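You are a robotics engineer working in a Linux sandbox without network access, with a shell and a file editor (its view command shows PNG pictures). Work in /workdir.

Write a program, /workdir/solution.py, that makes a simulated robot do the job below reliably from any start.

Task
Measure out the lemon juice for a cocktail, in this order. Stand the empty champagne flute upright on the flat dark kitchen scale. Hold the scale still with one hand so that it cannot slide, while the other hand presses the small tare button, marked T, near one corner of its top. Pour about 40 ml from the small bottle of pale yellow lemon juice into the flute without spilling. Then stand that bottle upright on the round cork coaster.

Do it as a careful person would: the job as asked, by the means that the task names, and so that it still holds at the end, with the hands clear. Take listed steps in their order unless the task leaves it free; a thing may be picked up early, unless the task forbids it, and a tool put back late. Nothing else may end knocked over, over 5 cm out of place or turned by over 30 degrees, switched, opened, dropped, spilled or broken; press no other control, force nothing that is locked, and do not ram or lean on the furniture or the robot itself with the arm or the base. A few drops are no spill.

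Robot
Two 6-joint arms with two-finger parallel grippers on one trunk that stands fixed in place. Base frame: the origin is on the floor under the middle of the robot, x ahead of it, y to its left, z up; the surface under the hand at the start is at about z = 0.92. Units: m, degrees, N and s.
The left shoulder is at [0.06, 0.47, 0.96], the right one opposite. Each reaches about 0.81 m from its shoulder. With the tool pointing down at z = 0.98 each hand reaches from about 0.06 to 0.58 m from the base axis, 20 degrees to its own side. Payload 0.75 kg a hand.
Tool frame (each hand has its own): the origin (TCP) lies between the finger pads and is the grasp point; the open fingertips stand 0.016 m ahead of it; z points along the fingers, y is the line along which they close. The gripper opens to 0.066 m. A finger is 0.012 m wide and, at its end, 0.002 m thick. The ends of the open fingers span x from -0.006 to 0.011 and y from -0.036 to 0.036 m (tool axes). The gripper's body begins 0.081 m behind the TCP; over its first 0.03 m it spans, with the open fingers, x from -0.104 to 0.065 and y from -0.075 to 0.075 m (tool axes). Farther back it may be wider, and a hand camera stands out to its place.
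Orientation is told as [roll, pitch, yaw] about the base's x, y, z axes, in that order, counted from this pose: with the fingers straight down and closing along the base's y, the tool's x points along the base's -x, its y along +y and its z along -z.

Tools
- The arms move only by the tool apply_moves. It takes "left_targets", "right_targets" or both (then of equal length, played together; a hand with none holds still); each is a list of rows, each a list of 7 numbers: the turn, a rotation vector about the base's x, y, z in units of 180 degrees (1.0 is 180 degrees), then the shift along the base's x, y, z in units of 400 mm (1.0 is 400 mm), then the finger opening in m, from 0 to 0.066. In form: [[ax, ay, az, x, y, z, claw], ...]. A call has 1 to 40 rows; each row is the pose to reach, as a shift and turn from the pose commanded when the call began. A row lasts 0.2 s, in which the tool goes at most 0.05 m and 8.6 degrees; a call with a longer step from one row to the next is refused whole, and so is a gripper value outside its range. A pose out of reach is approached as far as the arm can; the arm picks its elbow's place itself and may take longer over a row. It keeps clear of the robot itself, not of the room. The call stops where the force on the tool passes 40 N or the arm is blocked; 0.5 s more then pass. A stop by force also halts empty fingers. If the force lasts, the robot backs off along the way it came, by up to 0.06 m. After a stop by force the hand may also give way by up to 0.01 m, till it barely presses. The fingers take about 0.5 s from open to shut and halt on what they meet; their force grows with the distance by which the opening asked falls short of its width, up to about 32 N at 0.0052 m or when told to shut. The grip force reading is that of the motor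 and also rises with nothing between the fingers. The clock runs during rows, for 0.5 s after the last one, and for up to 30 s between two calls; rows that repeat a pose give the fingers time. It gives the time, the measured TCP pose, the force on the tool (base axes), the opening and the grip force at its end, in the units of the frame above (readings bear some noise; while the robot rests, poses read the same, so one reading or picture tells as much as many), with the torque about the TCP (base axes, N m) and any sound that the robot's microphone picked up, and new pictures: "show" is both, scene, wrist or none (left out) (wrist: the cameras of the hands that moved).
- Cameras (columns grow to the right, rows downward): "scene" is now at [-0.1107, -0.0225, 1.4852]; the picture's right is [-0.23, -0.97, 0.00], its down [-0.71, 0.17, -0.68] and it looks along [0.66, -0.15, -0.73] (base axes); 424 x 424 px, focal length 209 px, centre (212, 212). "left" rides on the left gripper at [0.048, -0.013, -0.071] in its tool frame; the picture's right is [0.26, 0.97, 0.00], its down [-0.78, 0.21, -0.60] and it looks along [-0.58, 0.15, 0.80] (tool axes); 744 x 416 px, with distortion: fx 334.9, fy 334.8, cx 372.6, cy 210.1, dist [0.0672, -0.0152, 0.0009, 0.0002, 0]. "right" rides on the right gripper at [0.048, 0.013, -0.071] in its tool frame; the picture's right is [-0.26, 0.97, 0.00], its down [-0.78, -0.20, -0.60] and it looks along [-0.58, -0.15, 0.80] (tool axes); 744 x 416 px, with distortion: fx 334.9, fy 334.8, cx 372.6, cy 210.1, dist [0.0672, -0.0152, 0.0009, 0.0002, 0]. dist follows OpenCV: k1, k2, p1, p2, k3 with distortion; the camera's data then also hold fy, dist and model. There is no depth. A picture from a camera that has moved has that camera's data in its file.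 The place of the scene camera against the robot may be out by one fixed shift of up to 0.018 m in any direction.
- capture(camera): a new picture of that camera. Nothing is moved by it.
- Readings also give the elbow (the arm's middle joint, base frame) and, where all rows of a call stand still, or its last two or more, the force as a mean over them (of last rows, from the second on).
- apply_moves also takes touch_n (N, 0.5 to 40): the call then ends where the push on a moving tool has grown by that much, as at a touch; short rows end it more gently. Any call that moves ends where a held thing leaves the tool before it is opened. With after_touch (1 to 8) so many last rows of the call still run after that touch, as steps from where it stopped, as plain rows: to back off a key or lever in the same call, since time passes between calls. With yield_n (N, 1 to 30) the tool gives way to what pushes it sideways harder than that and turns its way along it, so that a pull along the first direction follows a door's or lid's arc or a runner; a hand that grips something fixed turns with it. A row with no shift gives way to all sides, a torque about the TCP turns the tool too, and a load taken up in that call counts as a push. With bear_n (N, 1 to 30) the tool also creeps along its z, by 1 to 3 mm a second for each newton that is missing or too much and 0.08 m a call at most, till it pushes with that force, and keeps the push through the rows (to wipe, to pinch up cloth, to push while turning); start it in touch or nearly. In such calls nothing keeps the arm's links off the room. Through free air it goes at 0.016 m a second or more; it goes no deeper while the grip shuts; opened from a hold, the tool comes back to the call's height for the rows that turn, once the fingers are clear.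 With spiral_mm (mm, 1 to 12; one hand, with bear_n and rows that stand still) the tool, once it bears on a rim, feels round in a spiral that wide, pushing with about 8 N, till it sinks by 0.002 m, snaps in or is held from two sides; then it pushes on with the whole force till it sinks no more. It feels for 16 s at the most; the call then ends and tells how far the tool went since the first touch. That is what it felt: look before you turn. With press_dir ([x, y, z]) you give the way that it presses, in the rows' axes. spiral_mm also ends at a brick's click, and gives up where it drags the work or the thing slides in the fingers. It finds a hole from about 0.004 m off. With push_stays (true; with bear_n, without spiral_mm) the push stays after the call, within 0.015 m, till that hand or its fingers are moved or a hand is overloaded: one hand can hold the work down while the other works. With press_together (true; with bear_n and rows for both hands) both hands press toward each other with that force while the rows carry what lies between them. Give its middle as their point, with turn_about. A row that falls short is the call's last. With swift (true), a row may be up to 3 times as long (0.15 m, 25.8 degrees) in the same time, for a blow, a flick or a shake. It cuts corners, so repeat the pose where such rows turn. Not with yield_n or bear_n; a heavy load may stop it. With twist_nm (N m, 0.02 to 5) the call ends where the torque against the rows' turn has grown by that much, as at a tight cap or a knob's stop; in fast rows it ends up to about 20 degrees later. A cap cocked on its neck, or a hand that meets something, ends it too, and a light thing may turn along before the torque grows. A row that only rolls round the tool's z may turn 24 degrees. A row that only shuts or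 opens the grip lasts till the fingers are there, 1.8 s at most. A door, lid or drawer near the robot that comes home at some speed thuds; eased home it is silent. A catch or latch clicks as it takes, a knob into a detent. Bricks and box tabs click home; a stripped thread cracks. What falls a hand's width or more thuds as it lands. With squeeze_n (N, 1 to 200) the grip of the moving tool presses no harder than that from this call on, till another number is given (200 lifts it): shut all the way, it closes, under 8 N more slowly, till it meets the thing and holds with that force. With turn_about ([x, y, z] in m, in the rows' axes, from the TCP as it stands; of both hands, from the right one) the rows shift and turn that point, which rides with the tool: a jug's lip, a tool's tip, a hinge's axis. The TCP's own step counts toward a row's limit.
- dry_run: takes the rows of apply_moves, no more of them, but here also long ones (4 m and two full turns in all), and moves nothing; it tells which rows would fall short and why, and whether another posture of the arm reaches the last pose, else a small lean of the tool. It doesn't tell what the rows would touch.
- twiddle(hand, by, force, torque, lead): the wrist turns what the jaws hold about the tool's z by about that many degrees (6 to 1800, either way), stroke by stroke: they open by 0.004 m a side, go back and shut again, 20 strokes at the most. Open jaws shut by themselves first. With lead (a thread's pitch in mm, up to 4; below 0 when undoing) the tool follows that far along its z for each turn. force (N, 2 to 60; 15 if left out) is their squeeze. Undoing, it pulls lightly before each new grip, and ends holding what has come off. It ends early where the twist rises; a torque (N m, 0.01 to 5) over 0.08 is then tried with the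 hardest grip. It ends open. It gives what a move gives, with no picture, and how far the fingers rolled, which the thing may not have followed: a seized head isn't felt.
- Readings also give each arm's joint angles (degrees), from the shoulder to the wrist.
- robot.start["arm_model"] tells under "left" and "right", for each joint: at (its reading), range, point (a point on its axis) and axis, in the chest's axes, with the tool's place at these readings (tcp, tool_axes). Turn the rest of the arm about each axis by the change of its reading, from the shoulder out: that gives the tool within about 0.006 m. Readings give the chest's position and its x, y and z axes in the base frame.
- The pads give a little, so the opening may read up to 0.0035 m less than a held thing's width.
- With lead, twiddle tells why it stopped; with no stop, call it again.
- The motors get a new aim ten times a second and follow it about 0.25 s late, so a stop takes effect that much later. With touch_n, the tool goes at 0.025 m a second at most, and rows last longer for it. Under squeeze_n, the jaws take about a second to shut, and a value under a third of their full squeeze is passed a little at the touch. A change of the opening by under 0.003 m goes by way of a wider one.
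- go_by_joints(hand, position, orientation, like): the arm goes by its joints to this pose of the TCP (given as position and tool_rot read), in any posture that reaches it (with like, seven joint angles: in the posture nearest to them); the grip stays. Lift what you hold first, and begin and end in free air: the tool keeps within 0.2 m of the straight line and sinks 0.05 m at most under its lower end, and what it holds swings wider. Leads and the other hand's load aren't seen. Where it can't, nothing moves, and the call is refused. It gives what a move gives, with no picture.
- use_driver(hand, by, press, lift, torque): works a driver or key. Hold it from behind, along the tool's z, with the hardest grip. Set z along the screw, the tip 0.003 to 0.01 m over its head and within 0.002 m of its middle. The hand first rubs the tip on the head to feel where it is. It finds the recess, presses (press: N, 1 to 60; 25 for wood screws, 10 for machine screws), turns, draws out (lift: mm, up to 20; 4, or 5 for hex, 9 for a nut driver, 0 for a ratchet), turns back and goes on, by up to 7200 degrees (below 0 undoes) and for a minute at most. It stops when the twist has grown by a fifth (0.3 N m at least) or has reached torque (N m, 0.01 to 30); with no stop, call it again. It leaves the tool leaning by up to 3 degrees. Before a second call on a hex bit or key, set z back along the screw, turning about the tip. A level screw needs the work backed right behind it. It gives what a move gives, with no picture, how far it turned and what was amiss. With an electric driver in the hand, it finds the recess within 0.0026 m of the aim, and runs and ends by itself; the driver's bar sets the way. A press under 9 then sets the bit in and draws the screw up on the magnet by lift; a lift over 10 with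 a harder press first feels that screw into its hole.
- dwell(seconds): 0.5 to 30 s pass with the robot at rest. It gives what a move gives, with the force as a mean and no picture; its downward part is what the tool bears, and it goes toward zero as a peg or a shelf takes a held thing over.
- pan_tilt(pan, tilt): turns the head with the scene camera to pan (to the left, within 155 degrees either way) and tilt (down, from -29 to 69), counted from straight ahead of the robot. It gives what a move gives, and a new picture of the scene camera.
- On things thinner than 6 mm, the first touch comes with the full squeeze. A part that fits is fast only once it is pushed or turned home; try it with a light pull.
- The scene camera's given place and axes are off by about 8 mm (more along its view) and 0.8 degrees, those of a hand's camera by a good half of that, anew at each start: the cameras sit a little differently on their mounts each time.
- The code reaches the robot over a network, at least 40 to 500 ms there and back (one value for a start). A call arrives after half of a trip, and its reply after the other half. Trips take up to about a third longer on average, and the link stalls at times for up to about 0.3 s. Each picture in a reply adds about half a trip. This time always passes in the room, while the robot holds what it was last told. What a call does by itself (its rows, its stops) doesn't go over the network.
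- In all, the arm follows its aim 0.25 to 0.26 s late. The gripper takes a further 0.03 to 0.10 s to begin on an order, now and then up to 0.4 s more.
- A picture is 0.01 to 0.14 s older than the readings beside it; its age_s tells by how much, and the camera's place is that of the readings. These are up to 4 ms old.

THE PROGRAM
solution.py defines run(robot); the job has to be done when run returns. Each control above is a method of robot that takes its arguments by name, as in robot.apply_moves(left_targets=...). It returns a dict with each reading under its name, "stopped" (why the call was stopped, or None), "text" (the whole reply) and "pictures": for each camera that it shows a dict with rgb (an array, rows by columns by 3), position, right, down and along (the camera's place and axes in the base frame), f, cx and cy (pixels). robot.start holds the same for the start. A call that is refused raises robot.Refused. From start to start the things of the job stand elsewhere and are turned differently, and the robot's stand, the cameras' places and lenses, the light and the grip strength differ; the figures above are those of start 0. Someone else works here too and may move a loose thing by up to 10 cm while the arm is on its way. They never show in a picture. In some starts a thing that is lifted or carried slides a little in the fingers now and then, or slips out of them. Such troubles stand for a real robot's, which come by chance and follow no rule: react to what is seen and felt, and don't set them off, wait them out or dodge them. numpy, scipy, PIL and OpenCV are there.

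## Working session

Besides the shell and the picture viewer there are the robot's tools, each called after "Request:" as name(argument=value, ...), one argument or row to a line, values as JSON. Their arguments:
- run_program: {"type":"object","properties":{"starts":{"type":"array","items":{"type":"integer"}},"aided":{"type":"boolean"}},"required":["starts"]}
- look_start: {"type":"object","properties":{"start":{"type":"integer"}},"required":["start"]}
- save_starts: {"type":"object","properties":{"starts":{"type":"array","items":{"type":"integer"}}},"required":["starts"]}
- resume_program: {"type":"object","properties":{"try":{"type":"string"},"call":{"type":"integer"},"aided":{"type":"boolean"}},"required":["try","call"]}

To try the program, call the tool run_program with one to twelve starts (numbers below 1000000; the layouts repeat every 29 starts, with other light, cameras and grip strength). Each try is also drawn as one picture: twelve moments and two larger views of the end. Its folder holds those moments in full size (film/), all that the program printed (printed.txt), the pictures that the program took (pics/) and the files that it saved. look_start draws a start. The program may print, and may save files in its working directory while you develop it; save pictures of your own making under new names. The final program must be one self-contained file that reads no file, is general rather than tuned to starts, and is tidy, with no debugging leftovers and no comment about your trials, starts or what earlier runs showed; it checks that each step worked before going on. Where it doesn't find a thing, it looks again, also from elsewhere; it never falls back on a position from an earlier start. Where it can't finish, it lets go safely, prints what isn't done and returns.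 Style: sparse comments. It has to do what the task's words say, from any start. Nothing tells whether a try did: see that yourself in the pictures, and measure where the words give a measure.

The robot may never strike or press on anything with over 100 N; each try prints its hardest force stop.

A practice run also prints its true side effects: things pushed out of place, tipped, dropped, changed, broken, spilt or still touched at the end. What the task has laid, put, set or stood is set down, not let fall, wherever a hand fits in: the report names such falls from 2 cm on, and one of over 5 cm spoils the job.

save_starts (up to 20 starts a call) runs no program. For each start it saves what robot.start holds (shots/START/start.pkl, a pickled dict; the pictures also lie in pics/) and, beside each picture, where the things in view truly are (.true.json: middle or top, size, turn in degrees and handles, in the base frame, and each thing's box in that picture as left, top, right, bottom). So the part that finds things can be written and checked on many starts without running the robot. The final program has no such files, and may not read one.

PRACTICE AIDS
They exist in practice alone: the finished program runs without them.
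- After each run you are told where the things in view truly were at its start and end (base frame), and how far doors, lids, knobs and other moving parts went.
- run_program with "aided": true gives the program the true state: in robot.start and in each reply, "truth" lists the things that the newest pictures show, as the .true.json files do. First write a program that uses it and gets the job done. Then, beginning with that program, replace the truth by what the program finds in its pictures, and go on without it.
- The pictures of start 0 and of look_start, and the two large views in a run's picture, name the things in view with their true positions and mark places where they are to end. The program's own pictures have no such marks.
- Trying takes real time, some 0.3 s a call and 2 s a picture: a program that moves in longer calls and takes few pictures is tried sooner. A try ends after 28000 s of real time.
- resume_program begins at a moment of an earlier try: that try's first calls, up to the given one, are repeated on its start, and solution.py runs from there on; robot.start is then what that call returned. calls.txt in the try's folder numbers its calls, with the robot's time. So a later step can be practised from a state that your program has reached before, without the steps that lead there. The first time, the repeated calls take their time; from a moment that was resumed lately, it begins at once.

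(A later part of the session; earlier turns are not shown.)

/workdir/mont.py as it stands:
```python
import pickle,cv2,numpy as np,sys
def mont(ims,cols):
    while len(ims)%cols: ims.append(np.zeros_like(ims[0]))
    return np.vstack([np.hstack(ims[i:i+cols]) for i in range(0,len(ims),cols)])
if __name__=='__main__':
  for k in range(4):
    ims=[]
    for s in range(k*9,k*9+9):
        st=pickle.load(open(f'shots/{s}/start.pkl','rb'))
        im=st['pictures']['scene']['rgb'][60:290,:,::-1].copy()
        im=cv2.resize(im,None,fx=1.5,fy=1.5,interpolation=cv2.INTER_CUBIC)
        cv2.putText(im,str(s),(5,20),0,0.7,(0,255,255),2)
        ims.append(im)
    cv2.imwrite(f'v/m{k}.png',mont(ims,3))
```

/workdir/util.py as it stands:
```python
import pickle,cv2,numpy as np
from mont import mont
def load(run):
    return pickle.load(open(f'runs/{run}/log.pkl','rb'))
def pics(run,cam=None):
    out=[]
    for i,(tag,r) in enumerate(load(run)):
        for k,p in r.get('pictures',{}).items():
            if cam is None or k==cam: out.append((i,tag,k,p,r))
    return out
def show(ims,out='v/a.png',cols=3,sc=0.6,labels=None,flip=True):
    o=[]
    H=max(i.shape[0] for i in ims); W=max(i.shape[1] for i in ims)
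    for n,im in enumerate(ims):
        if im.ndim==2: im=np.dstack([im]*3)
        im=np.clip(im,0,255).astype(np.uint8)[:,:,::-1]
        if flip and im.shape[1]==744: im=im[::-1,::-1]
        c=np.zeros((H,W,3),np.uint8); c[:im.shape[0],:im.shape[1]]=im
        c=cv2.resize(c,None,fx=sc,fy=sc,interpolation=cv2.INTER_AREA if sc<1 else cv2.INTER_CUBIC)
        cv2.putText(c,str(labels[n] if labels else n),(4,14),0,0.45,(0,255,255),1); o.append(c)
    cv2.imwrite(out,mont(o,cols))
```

View /workdir/runs/018_start11624/film.png

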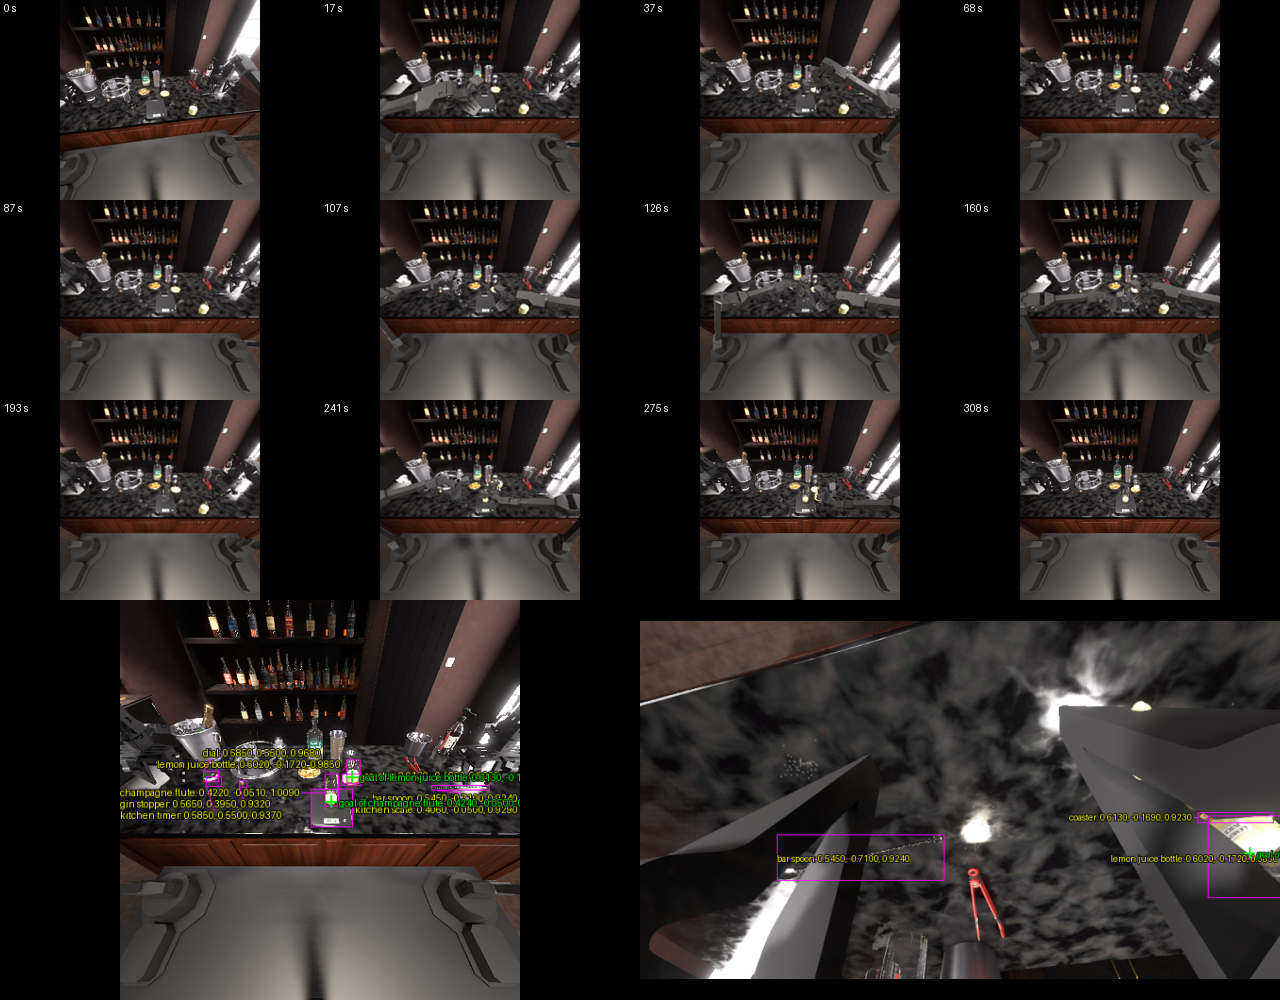

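```bash
cd /workdir && wc -l solution.py && for d in runs/018_*; do cmp solution.py $d/solution.py && echo same $d; done; ls runs | tail -12
```

```text
1421 solution.py
same runs/018_start11624
same runs/018_start14526
same runs/018_start17428
same runs/018_start2903
same runs/018_start5820
same runs/018_start8722
017_start20
017_start21
017_start23
017_start25
017_start27
017_start28
018_start11624
018_start14526
018_start17428
018_start2903
018_start5820
018_start8722
```

Request:
run_program(
  starts=[20323,23225,26118,29016,31918,34801],
)

```text
start 20323: the program ran to its end; ended at 330 s after 191 calls; force stops 0; side effects: none; picture: runs/019_start20323/film.png
truly, at the start (base frame, m): champagne flute middle [0.583, 0.269, 0.991], turned -66.0 degrees; kitchen scale pan top [0.454, 0.066, 0.938], turned -93.0 degrees; kitchen scale middle [0.436, 0.067, 0.929], turned -93.0 degrees; lemon juice bottle middle [0.371, -0.211, 0.979], turned 12.0 degrees; coaster middle [0.645, -0.117, 0.923], turned 131.0 degrees; gin stopper middle [0.615, 0.545, 0.932], turned -90.0 degrees; bar spoon middle [0.595, -0.56, 0.924], turned -88.0 degrees; dial middle [0.635, 0.7, 0.968], turned to 0.0 degrees (shut 0.0, open 355.0)
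truly, at the end (base frame, m): champagne flute middle [0.454, 0.066, 1.009], turned -100.0 degrees; kitchen scale pan top [0.454, 0.066, 0.938], turned -93.0 degrees; kitchen scale middle [0.436, 0.067, 0.929], turned -93.0 degrees; kitchen scale tare button middle [0.347, 0.016, 0.939], slid to -0.0 (shut 0.0, open 0.002); lemon juice bottle middle [0.649, -0.116, 0.985], turned -19.0 degrees; coaster middle [0.645, -0.117, 0.923], turned 131.0 degrees; gin stopper middle [0.615, 0.545, 0.932], turned -90.0 degrees; bar spoon middle [0.595, -0.56, 0.924], turned -88.0 degrees; dial middle [0.635, 0.7, 0.968], turned to 0.0 degrees (shut 0.0, open 355.0)
truly, parts that move: dial turns from 0 (shut) to 355 (open) degrees: 0 at the start, 0 to 0 on the way, 0 at the end; kitchen scale tare button slides from 0 (shut) to 2 (open) mm: -0 at the start, -0 to 2 on the way, -0 at the end
Done: the scale shows 41 g of juice.

start 23225: the program ran to its end; ended at 290 s after 190 calls; force stops 0; side effects: none; picture: runs/019_start23225/film.png
truly, at the start (base frame, m): champagne flute middle [0.602, 0.374, 0.991], turned -98.0 degrees; kitchen scale pan top [0.459, 0.09, 0.938], turned -83.0 degrees; kitchen scale middle [0.441, 0.088, 0.929], turned -83.0 degrees; lemon juice bottle middle [0.385, -0.146, 0.979], turned -141.0 degrees; coaster middle [0.684, -0.162, 0.923], turned 33.0 degrees; bar spoon middle [0.595, -0.56, 0.924], turned -88.0 degrees; gin stopper middle [0.615, 0.545, 0.932], turned -90.0 degrees; dial middle [0.635, 0.7, 0.968], turned to 0.0 degrees (shut 0.0, open 355.0)
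truly, at the end (base frame, m): champagne flute middle [0.46, 0.09, 1.009], turned -142.0 degrees; kitchen scale pan top [0.459, 0.09, 0.938], turned -82.0 degrees; kitchen scale middle [0.441, 0.088, 0.929], turned -82.0 degrees; kitchen scale tare button middle [0.363, 0.022, 0.939], slid to -0.0 (shut 0.0, open 0.002); lemon juice bottle middle [0.691, -0.163, 0.985], turned -155.0 degrees; coaster middle [0.684, -0.162, 0.923], turned 33.0 degrees; gin stopper middle [0.615, 0.545, 0.932], turned -90.0 degrees; bar spoon middle [0.595, -0.56, 0.924], turned -88.0 degrees; dial middle [0.635, 0.7, 0.968], turned to 0.0 degrees (shut 0.0, open 355.0)
truly, parts that move: dial turns from 0 (shut) to 355 (open) degrees: 0 at the start, 0 to 0 on the way, 0 at the end; kitchen scale tare button slides from 0 (shut) to 2 (open) mm: -0 at the start, -0 to 2 on the way, -0 at the end
Done: the scale shows 42 g of juice.

start 26118: the program ran to its end; ended at 302 s after 191 calls; force stops 0; side effects: none; picture: runs/019_start26118/film.png
truly, at the start (base frame, m): champagne flute middle [0.544, 0.279, 0.991], turned 90.0 degrees; kitchen scale pan top [0.421, 0.035, 0.938], turned -103.0 degrees; kitchen scale middle [0.403, 0.039, 0.929], turned -103.0 degrees; lemon juice bottle middle [0.386, -0.286, 0.979], turned -158.0 degrees; coaster middle [0.615, -0.163, 0.923], turned -94.0 degrees; gin stopper middle [0.565, 0.495, 0.932], turned -90.0 degrees; bar spoon middle [0.545, -0.61, 0.924], turned -88.0 degrees; dial middle [0.585, 0.65, 0.968], turned to 0.0 degrees (shut 0.0, open 355.0); kitchen timer middle [0.585, 0.65, 0.937], turned -90.0 degrees
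truly, at the end (base frame, m): champagne flute middle [0.42, 0.035, 1.009], turned 62.0 degrees; kitchen scale pan top [0.42, 0.035, 0.938], turned -103.0 degrees; kitchen scale middle [0.403, 0.039, 0.929], turned -103.0 degrees; kitchen scale tare button middle [0.307, 0.004, 0.939], slid to -0.0 (shut 0.0, open 0.002); lemon juice bottle middle [0.619, -0.164, 0.985], turned -137.0 degrees; coaster middle [0.615, -0.163, 0.923], turned -94.0 degrees; gin stopper middle [0.565, 0.495, 0.932], turned -90.0 degrees; bar spoon middle [0.545, -0.61, 0.924], turned -88.0 degrees; dial middle [0.585, 0.65, 0.968], turned to 0.0 degrees (shut 0.0, open 355.0); kitchen timer middle [0.585, 0.65, 0.937], turned -90.0 degrees
truly, parts that move: dial turns from 0 (shut) to 355 (open) degrees: 0 at the start, 0 to 0 on the way, 0 at the end; kitchen scale tare button slides from 0 (shut) to 2 (open) mm: -0 at the start, -0 to 2 on the way, -0 at the end
Done: the scale shows 40 g of juice.

start 29016: the program ran to its end; ended at 305 s after 180 calls; force stops 0; side effects: none; picture: runs/019_start29016/film.png
truly, at the start (base frame, m): champagne flute middle [0.674, 0.224, 0.991], turned 167.0 degrees; kitchen scale pan top [0.518, 0.008, 0.938], turned -90.0 degrees; kitchen scale middle [0.5, 0.008, 0.929], turned -90.0 degrees; lemon juice bottle middle [0.457, -0.257, 0.979], turned -13.0 degrees; coaster middle [0.64, -0.219, 0.923], turned 90.0 degrees; gin stopper middle [0.565, 0.495, 0.932], turned -90.0 degrees; bar spoon middle [0.545, -0.61, 0.924], turned -88.0 degrees; dial middle [0.585, 0.65, 0.968], turned to 0.0 degrees (shut 0.0, open 355.0); kitchen timer middle [0.585, 0.65, 0.937], turned -90.0 degrees
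truly, at the end (base frame, m): champagne flute middle [0.517, 0.009, 1.009], turned 152.0 degrees; kitchen scale pan top [0.518, 0.009, 0.938], turned -90.0 degrees; kitchen scale middle [0.5, 0.008, 0.929], turned -90.0 degrees; kitchen scale tare button middle [0.414, -0.047, 0.939], slid to -0.0 (shut 0.0, open 0.002); lemon juice bottle middle [0.644, -0.217, 0.985], turned -4.0 degrees; coaster middle [0.64, -0.219, 0.923], turned 90.0 degrees; gin stopper middle [0.565, 0.495, 0.932], turned -90.0 degrees; bar spoon middle [0.545, -0.61, 0.924], turned -88.0 degrees; dial middle [0.585, 0.65, 0.968], turned to 0.0 degrees (shut 0.0, open 355.0); kitchen timer middle [0.585, 0.65, 0.937], turned -90.0 degrees
truly, parts that move: dial turns from 0 (shut) to 355 (open) degrees: 0 at the start, 0 to 0 on the way, 0 at the end; kitchen scale tare button slides from 0 (shut) to 2 (open) mm: -0 at the start, -0 to 2 on the way, -0 at the end
Done: the scale shows 38 g of juice.

start 31918: the program ran to its end; ended at 295 s after 198 calls; force stops 0; side effects: none; picture: runs/019_start31918/film.png
truly, at the start (base frame, m): champagne flute middle [0.544, 0.279, 0.991], turned 90.0 degrees; kitchen scale pan top [0.421, 0.035, 0.938], turned -103.0 degrees; kitchen scale middle [0.403, 0.039, 0.929], turned -103.0 degrees; lemon juice bottle middle [0.386, -0.286, 0.979], turned -158.0 degrees; coaster middle [0.615, -0.163, 0.923], turned -94.0 degrees; gin stopper middle [0.565, 0.495, 0.932], turned -90.0 degrees; bar spoon middle [0.545, -0.61, 0.924], turned -88.0 degrees; dial middle [0.585, 0.65, 0.968], turned to 0.0 degrees (shut 0.0, open 355.0); kitchen timer middle [0.585, 0.65, 0.937], turned -90.0 degrees
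truly, at the end (base frame, m): champagne flute middle [0.418, 0.035, 1.009], turned 62.0 degrees; kitchen scale pan top [0.42, 0.035, 0.938], turned -103.0 degrees; kitchen scale middle [0.403, 0.039, 0.929], turned -103.0 degrees; kitchen scale tare button middle [0.307, 0.004, 0.939], slid to -0.0 (shut 0.0, open 0.002); lemon juice bottle middle [0.618, -0.161, 0.985], turned 173.0 degrees; coaster middle [0.615, -0.163, 0.923], turned -94.0 degrees; gin stopper middle [0.565, 0.495, 0.932], turned -90.0 degrees; dial middle [0.585, 0.65, 0.968], turned to 0.0 degrees (shut 0.0, open 355.0); bar spoon middle [0.545, -0.61, 0.924], turned -88.0 degrees; kitchen timer middle [0.585, 0.65, 0.937], turned -90.0 degrees
truly, parts that move: dial turns from 0 (shut) to 355 (open) degrees: 0 at the start, 0 to 0 on the way, 0 at the end; kitchen scale tare button slides from 0 (shut) to 2 (open) mm: -0 at the start, -0 to 2 on the way, -0 at the end
Done: the scale shows 40 g of juice.

start 34801: the program ran to its end; ended at 298 s after 195 calls; force stops 0; side effects: none; picture: runs/019_start34801/film.png
truly, at the start (base frame, m): champagne flute middle [0.536, 0.156, 0.991], turned 126.0 degrees; kitchen scale pan top [0.444, -0.033, 0.938], turned -65.0 degrees; kitchen scale middle [0.428, -0.04, 0.929], turned -65.0 degrees; lemon juice bottle middle [0.392, -0.354, 0.979], turned -79.0 degrees; coaster middle [0.609, -0.24, 0.923], turned 77.0 degrees; dial middle [0.585, 0.55, 0.968], turned to 0.0 degrees (shut 0.0, open 355.0); gin stopper middle [0.565, 0.395, 0.932], turned -90.0 degrees; kitchen timer middle [0.585, 0.55, 0.937], turned -90.0 degrees; bar spoon middle [0.545, -0.71, 0.924], turned -88.0 degrees
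truly, at the end (base frame, m): champagne flute middle [0.446, -0.032, 1.009], turned 97.0 degrees; kitchen scale pan top [0.444, -0.032, 0.938], turned -66.0 degrees; kitchen scale middle [0.427, -0.04, 0.929], turned -66.0 degrees; kitchen scale tare button middle [0.371, -0.125, 0.939], slid to -0.0 (shut 0.0, open 0.002); lemon juice bottle middle [0.61, -0.237, 0.985], turned -49.0 degrees; coaster middle [0.609, -0.24, 0.923], turned 77.0 degrees; dial middle [0.585, 0.55, 0.968], turned to 0.0 degrees (shut 0.0, open 355.0); gin stopper middle [0.565, 0.395, 0.932], turned -90.0 degrees; kitchen timer middle [0.585, 0.55, 0.937], turned -90.0 degrees; bar spoon middle [0.545, -0.71, 0.924], turned -88.0 degrees
truly, parts that move: dial turns from 0 (shut) to 355 (open) degrees: 0 at the start, 0 to 0 on the way, 0 at the end; kitchen scale tare button slides from 0 (shut) to 2 (open) mm: -0 at the start, -0 to 2 on the way, -0 at the end
Done: the scale shows 43 g of juice.
```

```bash
cd /workdir && cat t28.py; ls runs/019_start34801; ls runs/019_start34801/pics | grep png | tail -12; ls runs/019_start34801/film; for d in runs/018_* runs/019_*; do echo $d; cat $d/printed.txt; done
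```

```text
import sys,glob,cv2
from util import show
fs=sorted(glob.glob(f'runs/{sys.argv[1]}/pics/*.png')); a,b=map(int,sys.argv[2:4])
show([cv2.imread(f)[:,:,::-1] for f in fs[a:b]],cols=3,sc=.62,labels=[f.split('/')[-1] for f in fs[a:b]])
calls.txt
film
film.png
pics
printed.txt
solution.py
191_left.png
193_left.png
195_left.png
197_left.png
199_left.png
202_left.png
205_left.png
207_scene.png
215_scene.png
222_right.png
224_right.png
226_scene.png
00_0s.png
01_14s.png
02_41s.png
03_62s.png
04_80s.png
05_99s.png
06_119s.png
07_161s.png
08_192s.png
09_231s.png
10_276s.png
11_298s.png
runs/018_start11624
Done: the scale shows 40 g of juice.
runs/018_start14526
Done: the scale shows 42 g of juice.
runs/018_start17428
Done: the scale shows 39 g of juice.
runs/018_start2903
Done: the scale shows 39 g of juice.
runs/018_start5820
Done: the scale shows 39 g of juice.
runs/018_start8722
Done: the scale shows 40 g of juice.
runs/019_start20323
Done: the scale shows 41 g of juice.
runs/019_start23225
Done: the scale shows 42 g of juice.
runs/019_start26118
Done: the scale shows 40 g of juice.
runs/019_start29016
Done: the scale shows 38 g of juice.
runs/019_start31918
Done: the scale shows 40 g of juice.
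runs/019_start34801
Done: the scale shows 43 g of juice.
```

View /workdir/runs/019_start20323/film.png

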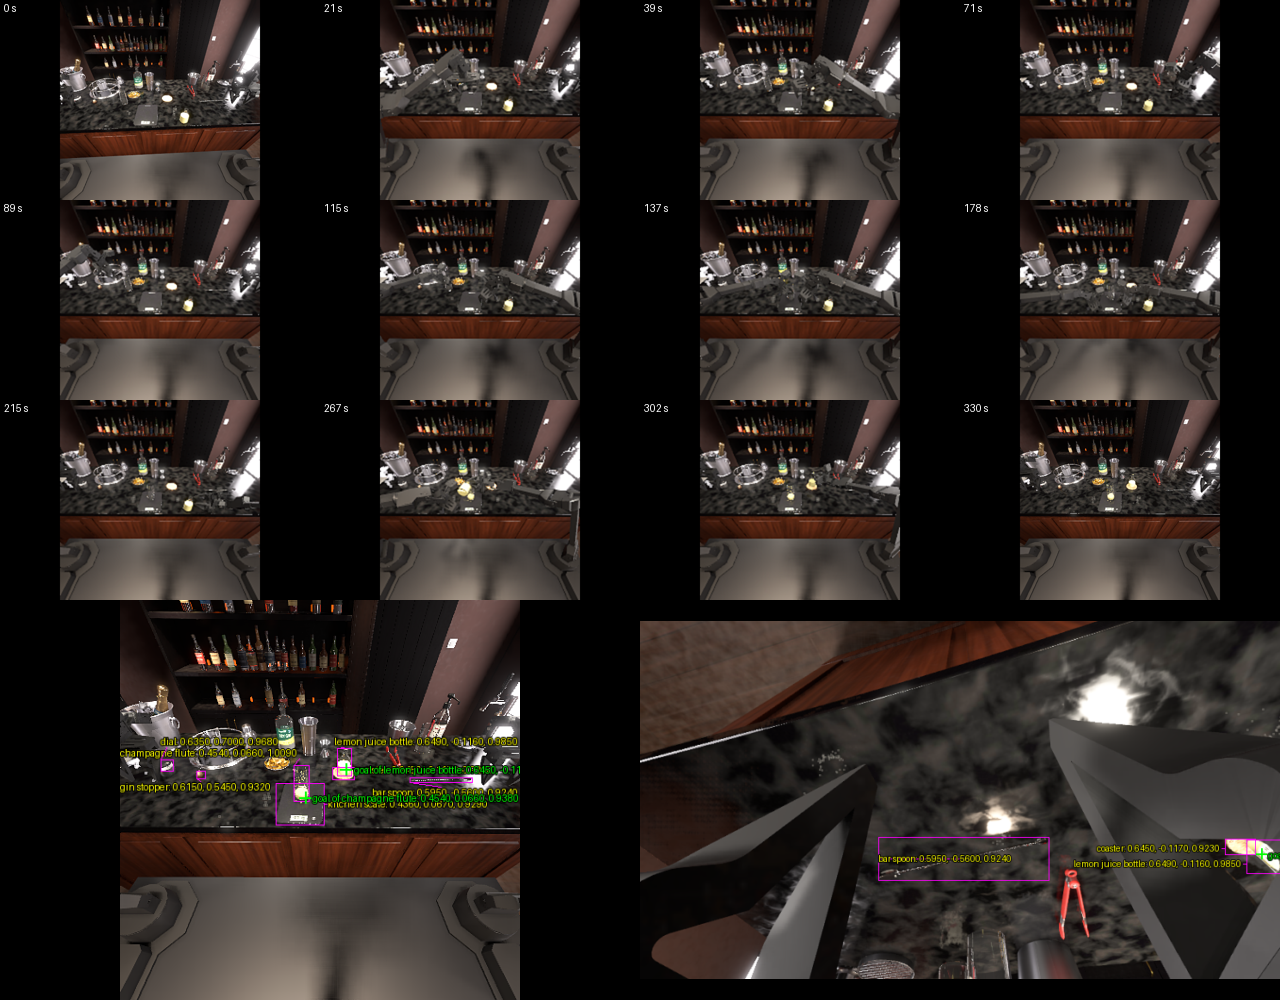

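```bash
cd /workdir && cat > t40.py <<'EOF'
import glob,cv2,sys
from util import show
import shutil
runs=sorted(glob.glob('runs/018_*'))+sorted(glob.glob('runs/019_*'))
for cam,name in (('left','fin_left'),('right','fin_right')):
    fs=[sorted(glob.glob(f'{r}/pics/*_{cam}.png'))[-1] for r in runs]
    show([cv2.imread(f)[:,:,::-1] for f in fs],cols=3,sc=.7,labels=[f.split('/')[1] for f in fs])
    shutil.copy('v/a.png',f'v/{name}.png')
EOF
python3 t40.py; ls -la v/fin_*; sed -n 1,60p runs/019_start20323/calls.txt | cut -c1-150
```

```text
-rw-r--r-- 1 agent agent 2650660 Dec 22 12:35 v/fin_left.png
-rw-r--r-- 1 agent agent 2688521 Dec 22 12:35 v/fin_right.png
1 1.2 s pan_tilt
2 5.9 s apply_moves
3 6.1 s capture
4 8.1 s apply_moves
5 8.3 s capture
6 11.0 s apply_moves
7 11.3 s capture
8 15.8 s apply_moves
9 16.0 s capture
10 18.2 s apply_moves
11 18.4 s capture
12 21.2 s apply_moves
13 21.4 s capture
14 24.5 s apply_moves
15 24.8 s capture
16 28.4 s apply_moves
17 33.8 s apply_moves
18 34.1 s capture
19 37.1 s apply_moves
20 37.3 s capture
21 39.4 s apply_moves
22 39.6 s capture
23 42.4 s apply_moves
24 42.6 s capture
25 44.6 s apply_moves
26 44.8 s capture
27 47.5 s apply_moves
28 47.8 s capture
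29 50.5 s apply_moves
30 50.7 s capture
31 55.0 s apply_moves
32 64.0 s apply_moves
33 64.2 s capture
34 67.2 s apply_moves
35 67.4 s capture
36 70.9 s apply_moves
37 71.1 s capture
38 73.9 s apply_moves
39 74.2 s capture
40 77.2 s apply_moves
41 80.0 s apply_moves
42 80.2 s capture
43 83.0 s apply_moves
44 83.2 s capture
45 85.2 s apply_moves
46 85.5 s capture
47 88.7 s apply_moves
48 89.0 s capture
49 92.1 s apply_moves
50 93.3 s pan_tilt
51 96.6 s apply_moves
52 97.0 s capture
53 99.4 s apply_moves
54 99.7 s capture
55 101.8 s apply_moves
56 102.0 s capture
57 103.5 s apply_moves
58 105.7 s apply_moves
59 107.0 s apply_moves
60 109.9 s apply_moves
```

View /workdir/v/fin_left.png

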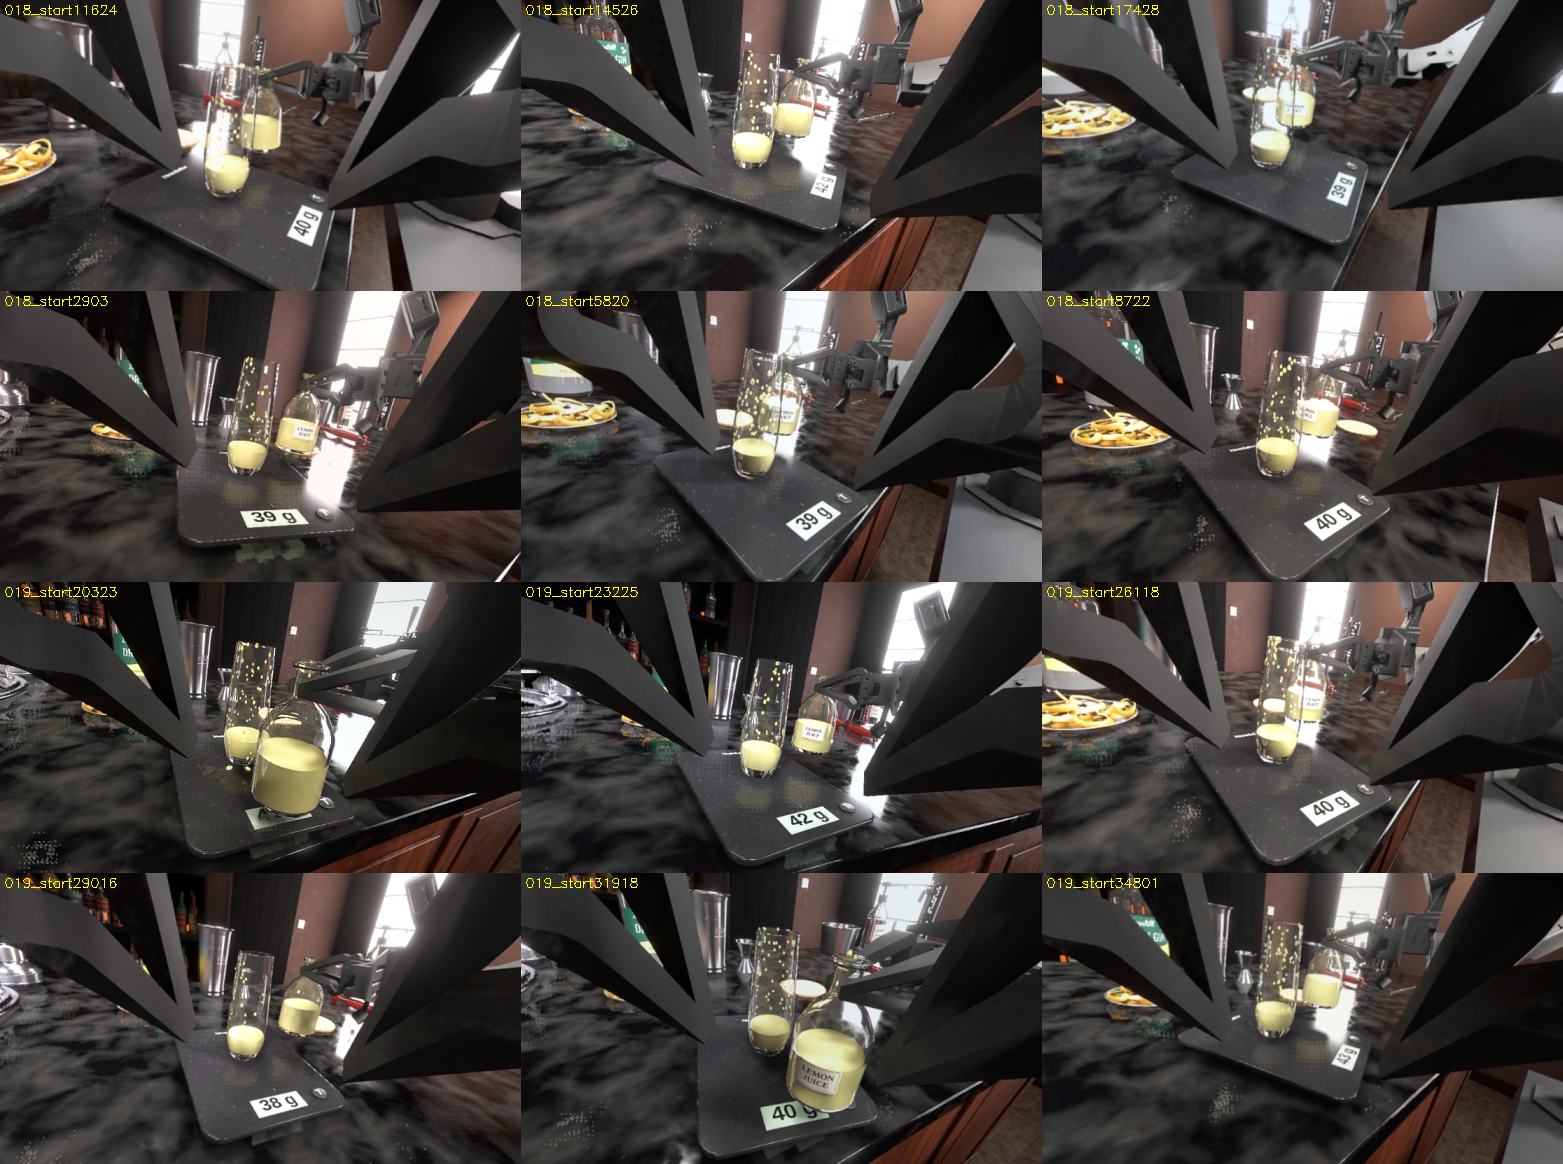

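View /workdir/v/fin_right.png

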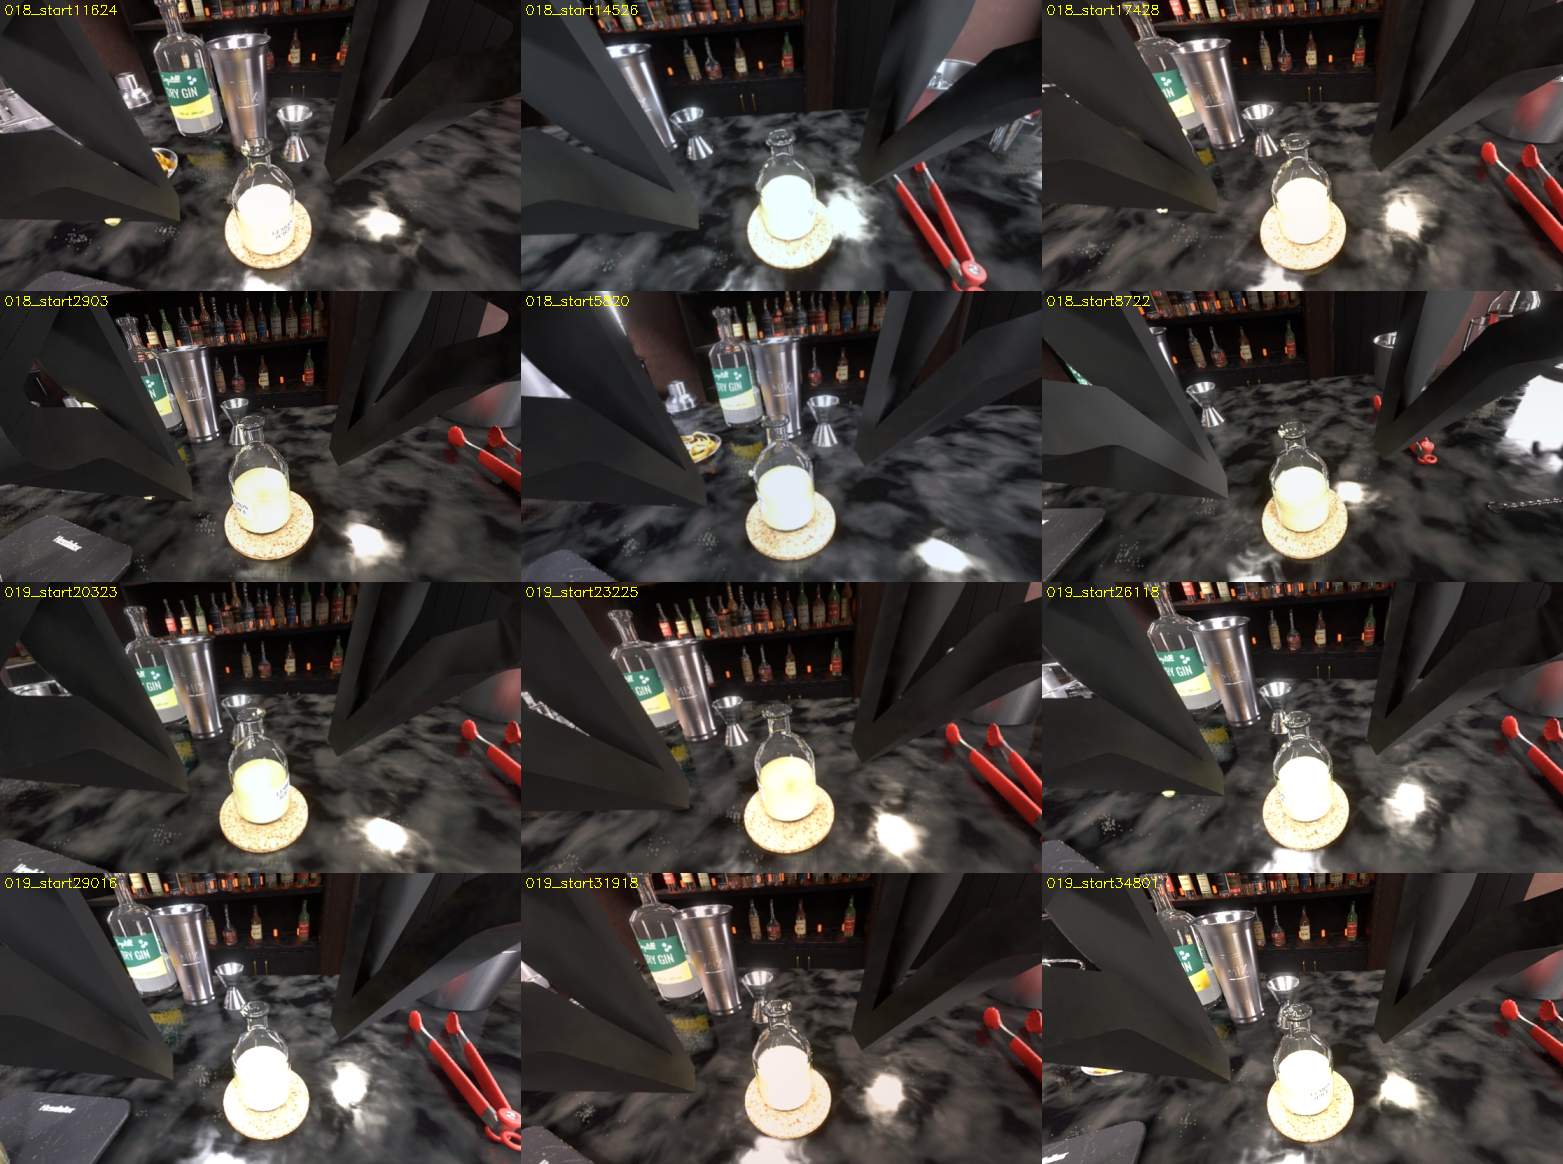

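```bash
cd /workdir && cat > t41.py <<'EOF'
import glob,cv2,sys
from util import show
fs=sorted(glob.glob(f'runs/{sys.argv[1]}/pics/*_left.png'))
print(len(fs),[f.split('/')[-1] for f in fs[-40:]])
idx=[int(a) for a in sys.argv[2:]]
fs=[fs[i] for i in idx]
show([cv2.imread(f)[:,200:620,::-1] for f in fs],cols=4,sc=.95,labels=[f.split('/')[-1] for f in fs])
EOF
python3 t41.py 019_start20323 -32 -28 -24 -20 -17 -14 -11 -8 -6 -4 -2 -1
```

```text
41 ['003_left.png', '006_left.png', '008_left.png', '011_left.png', '013_left.png', '016_left.png', '018_left.png', '053_left.png', '056_left.png', '058_left.png', '061_left.png', '065_left.png', '068_left.png', '070_left.png', '101_left.png', '140_left.png', '145_left.png', '149_left.png', '151_left.png', '153_left.png', '155_left.png', '157_left.png', '159_left.png', '161_left.png', '163_left.png', '165_left.png', '168_left.png', '170_left.png', '172_left.png', '174_left.png', '176_left.png', '178_left.png', '180_left.png', '182_left.png', '184_left.png', '187_left.png', '189_left.png', '191_left.png', '194_left.png', '197_left.png']
```

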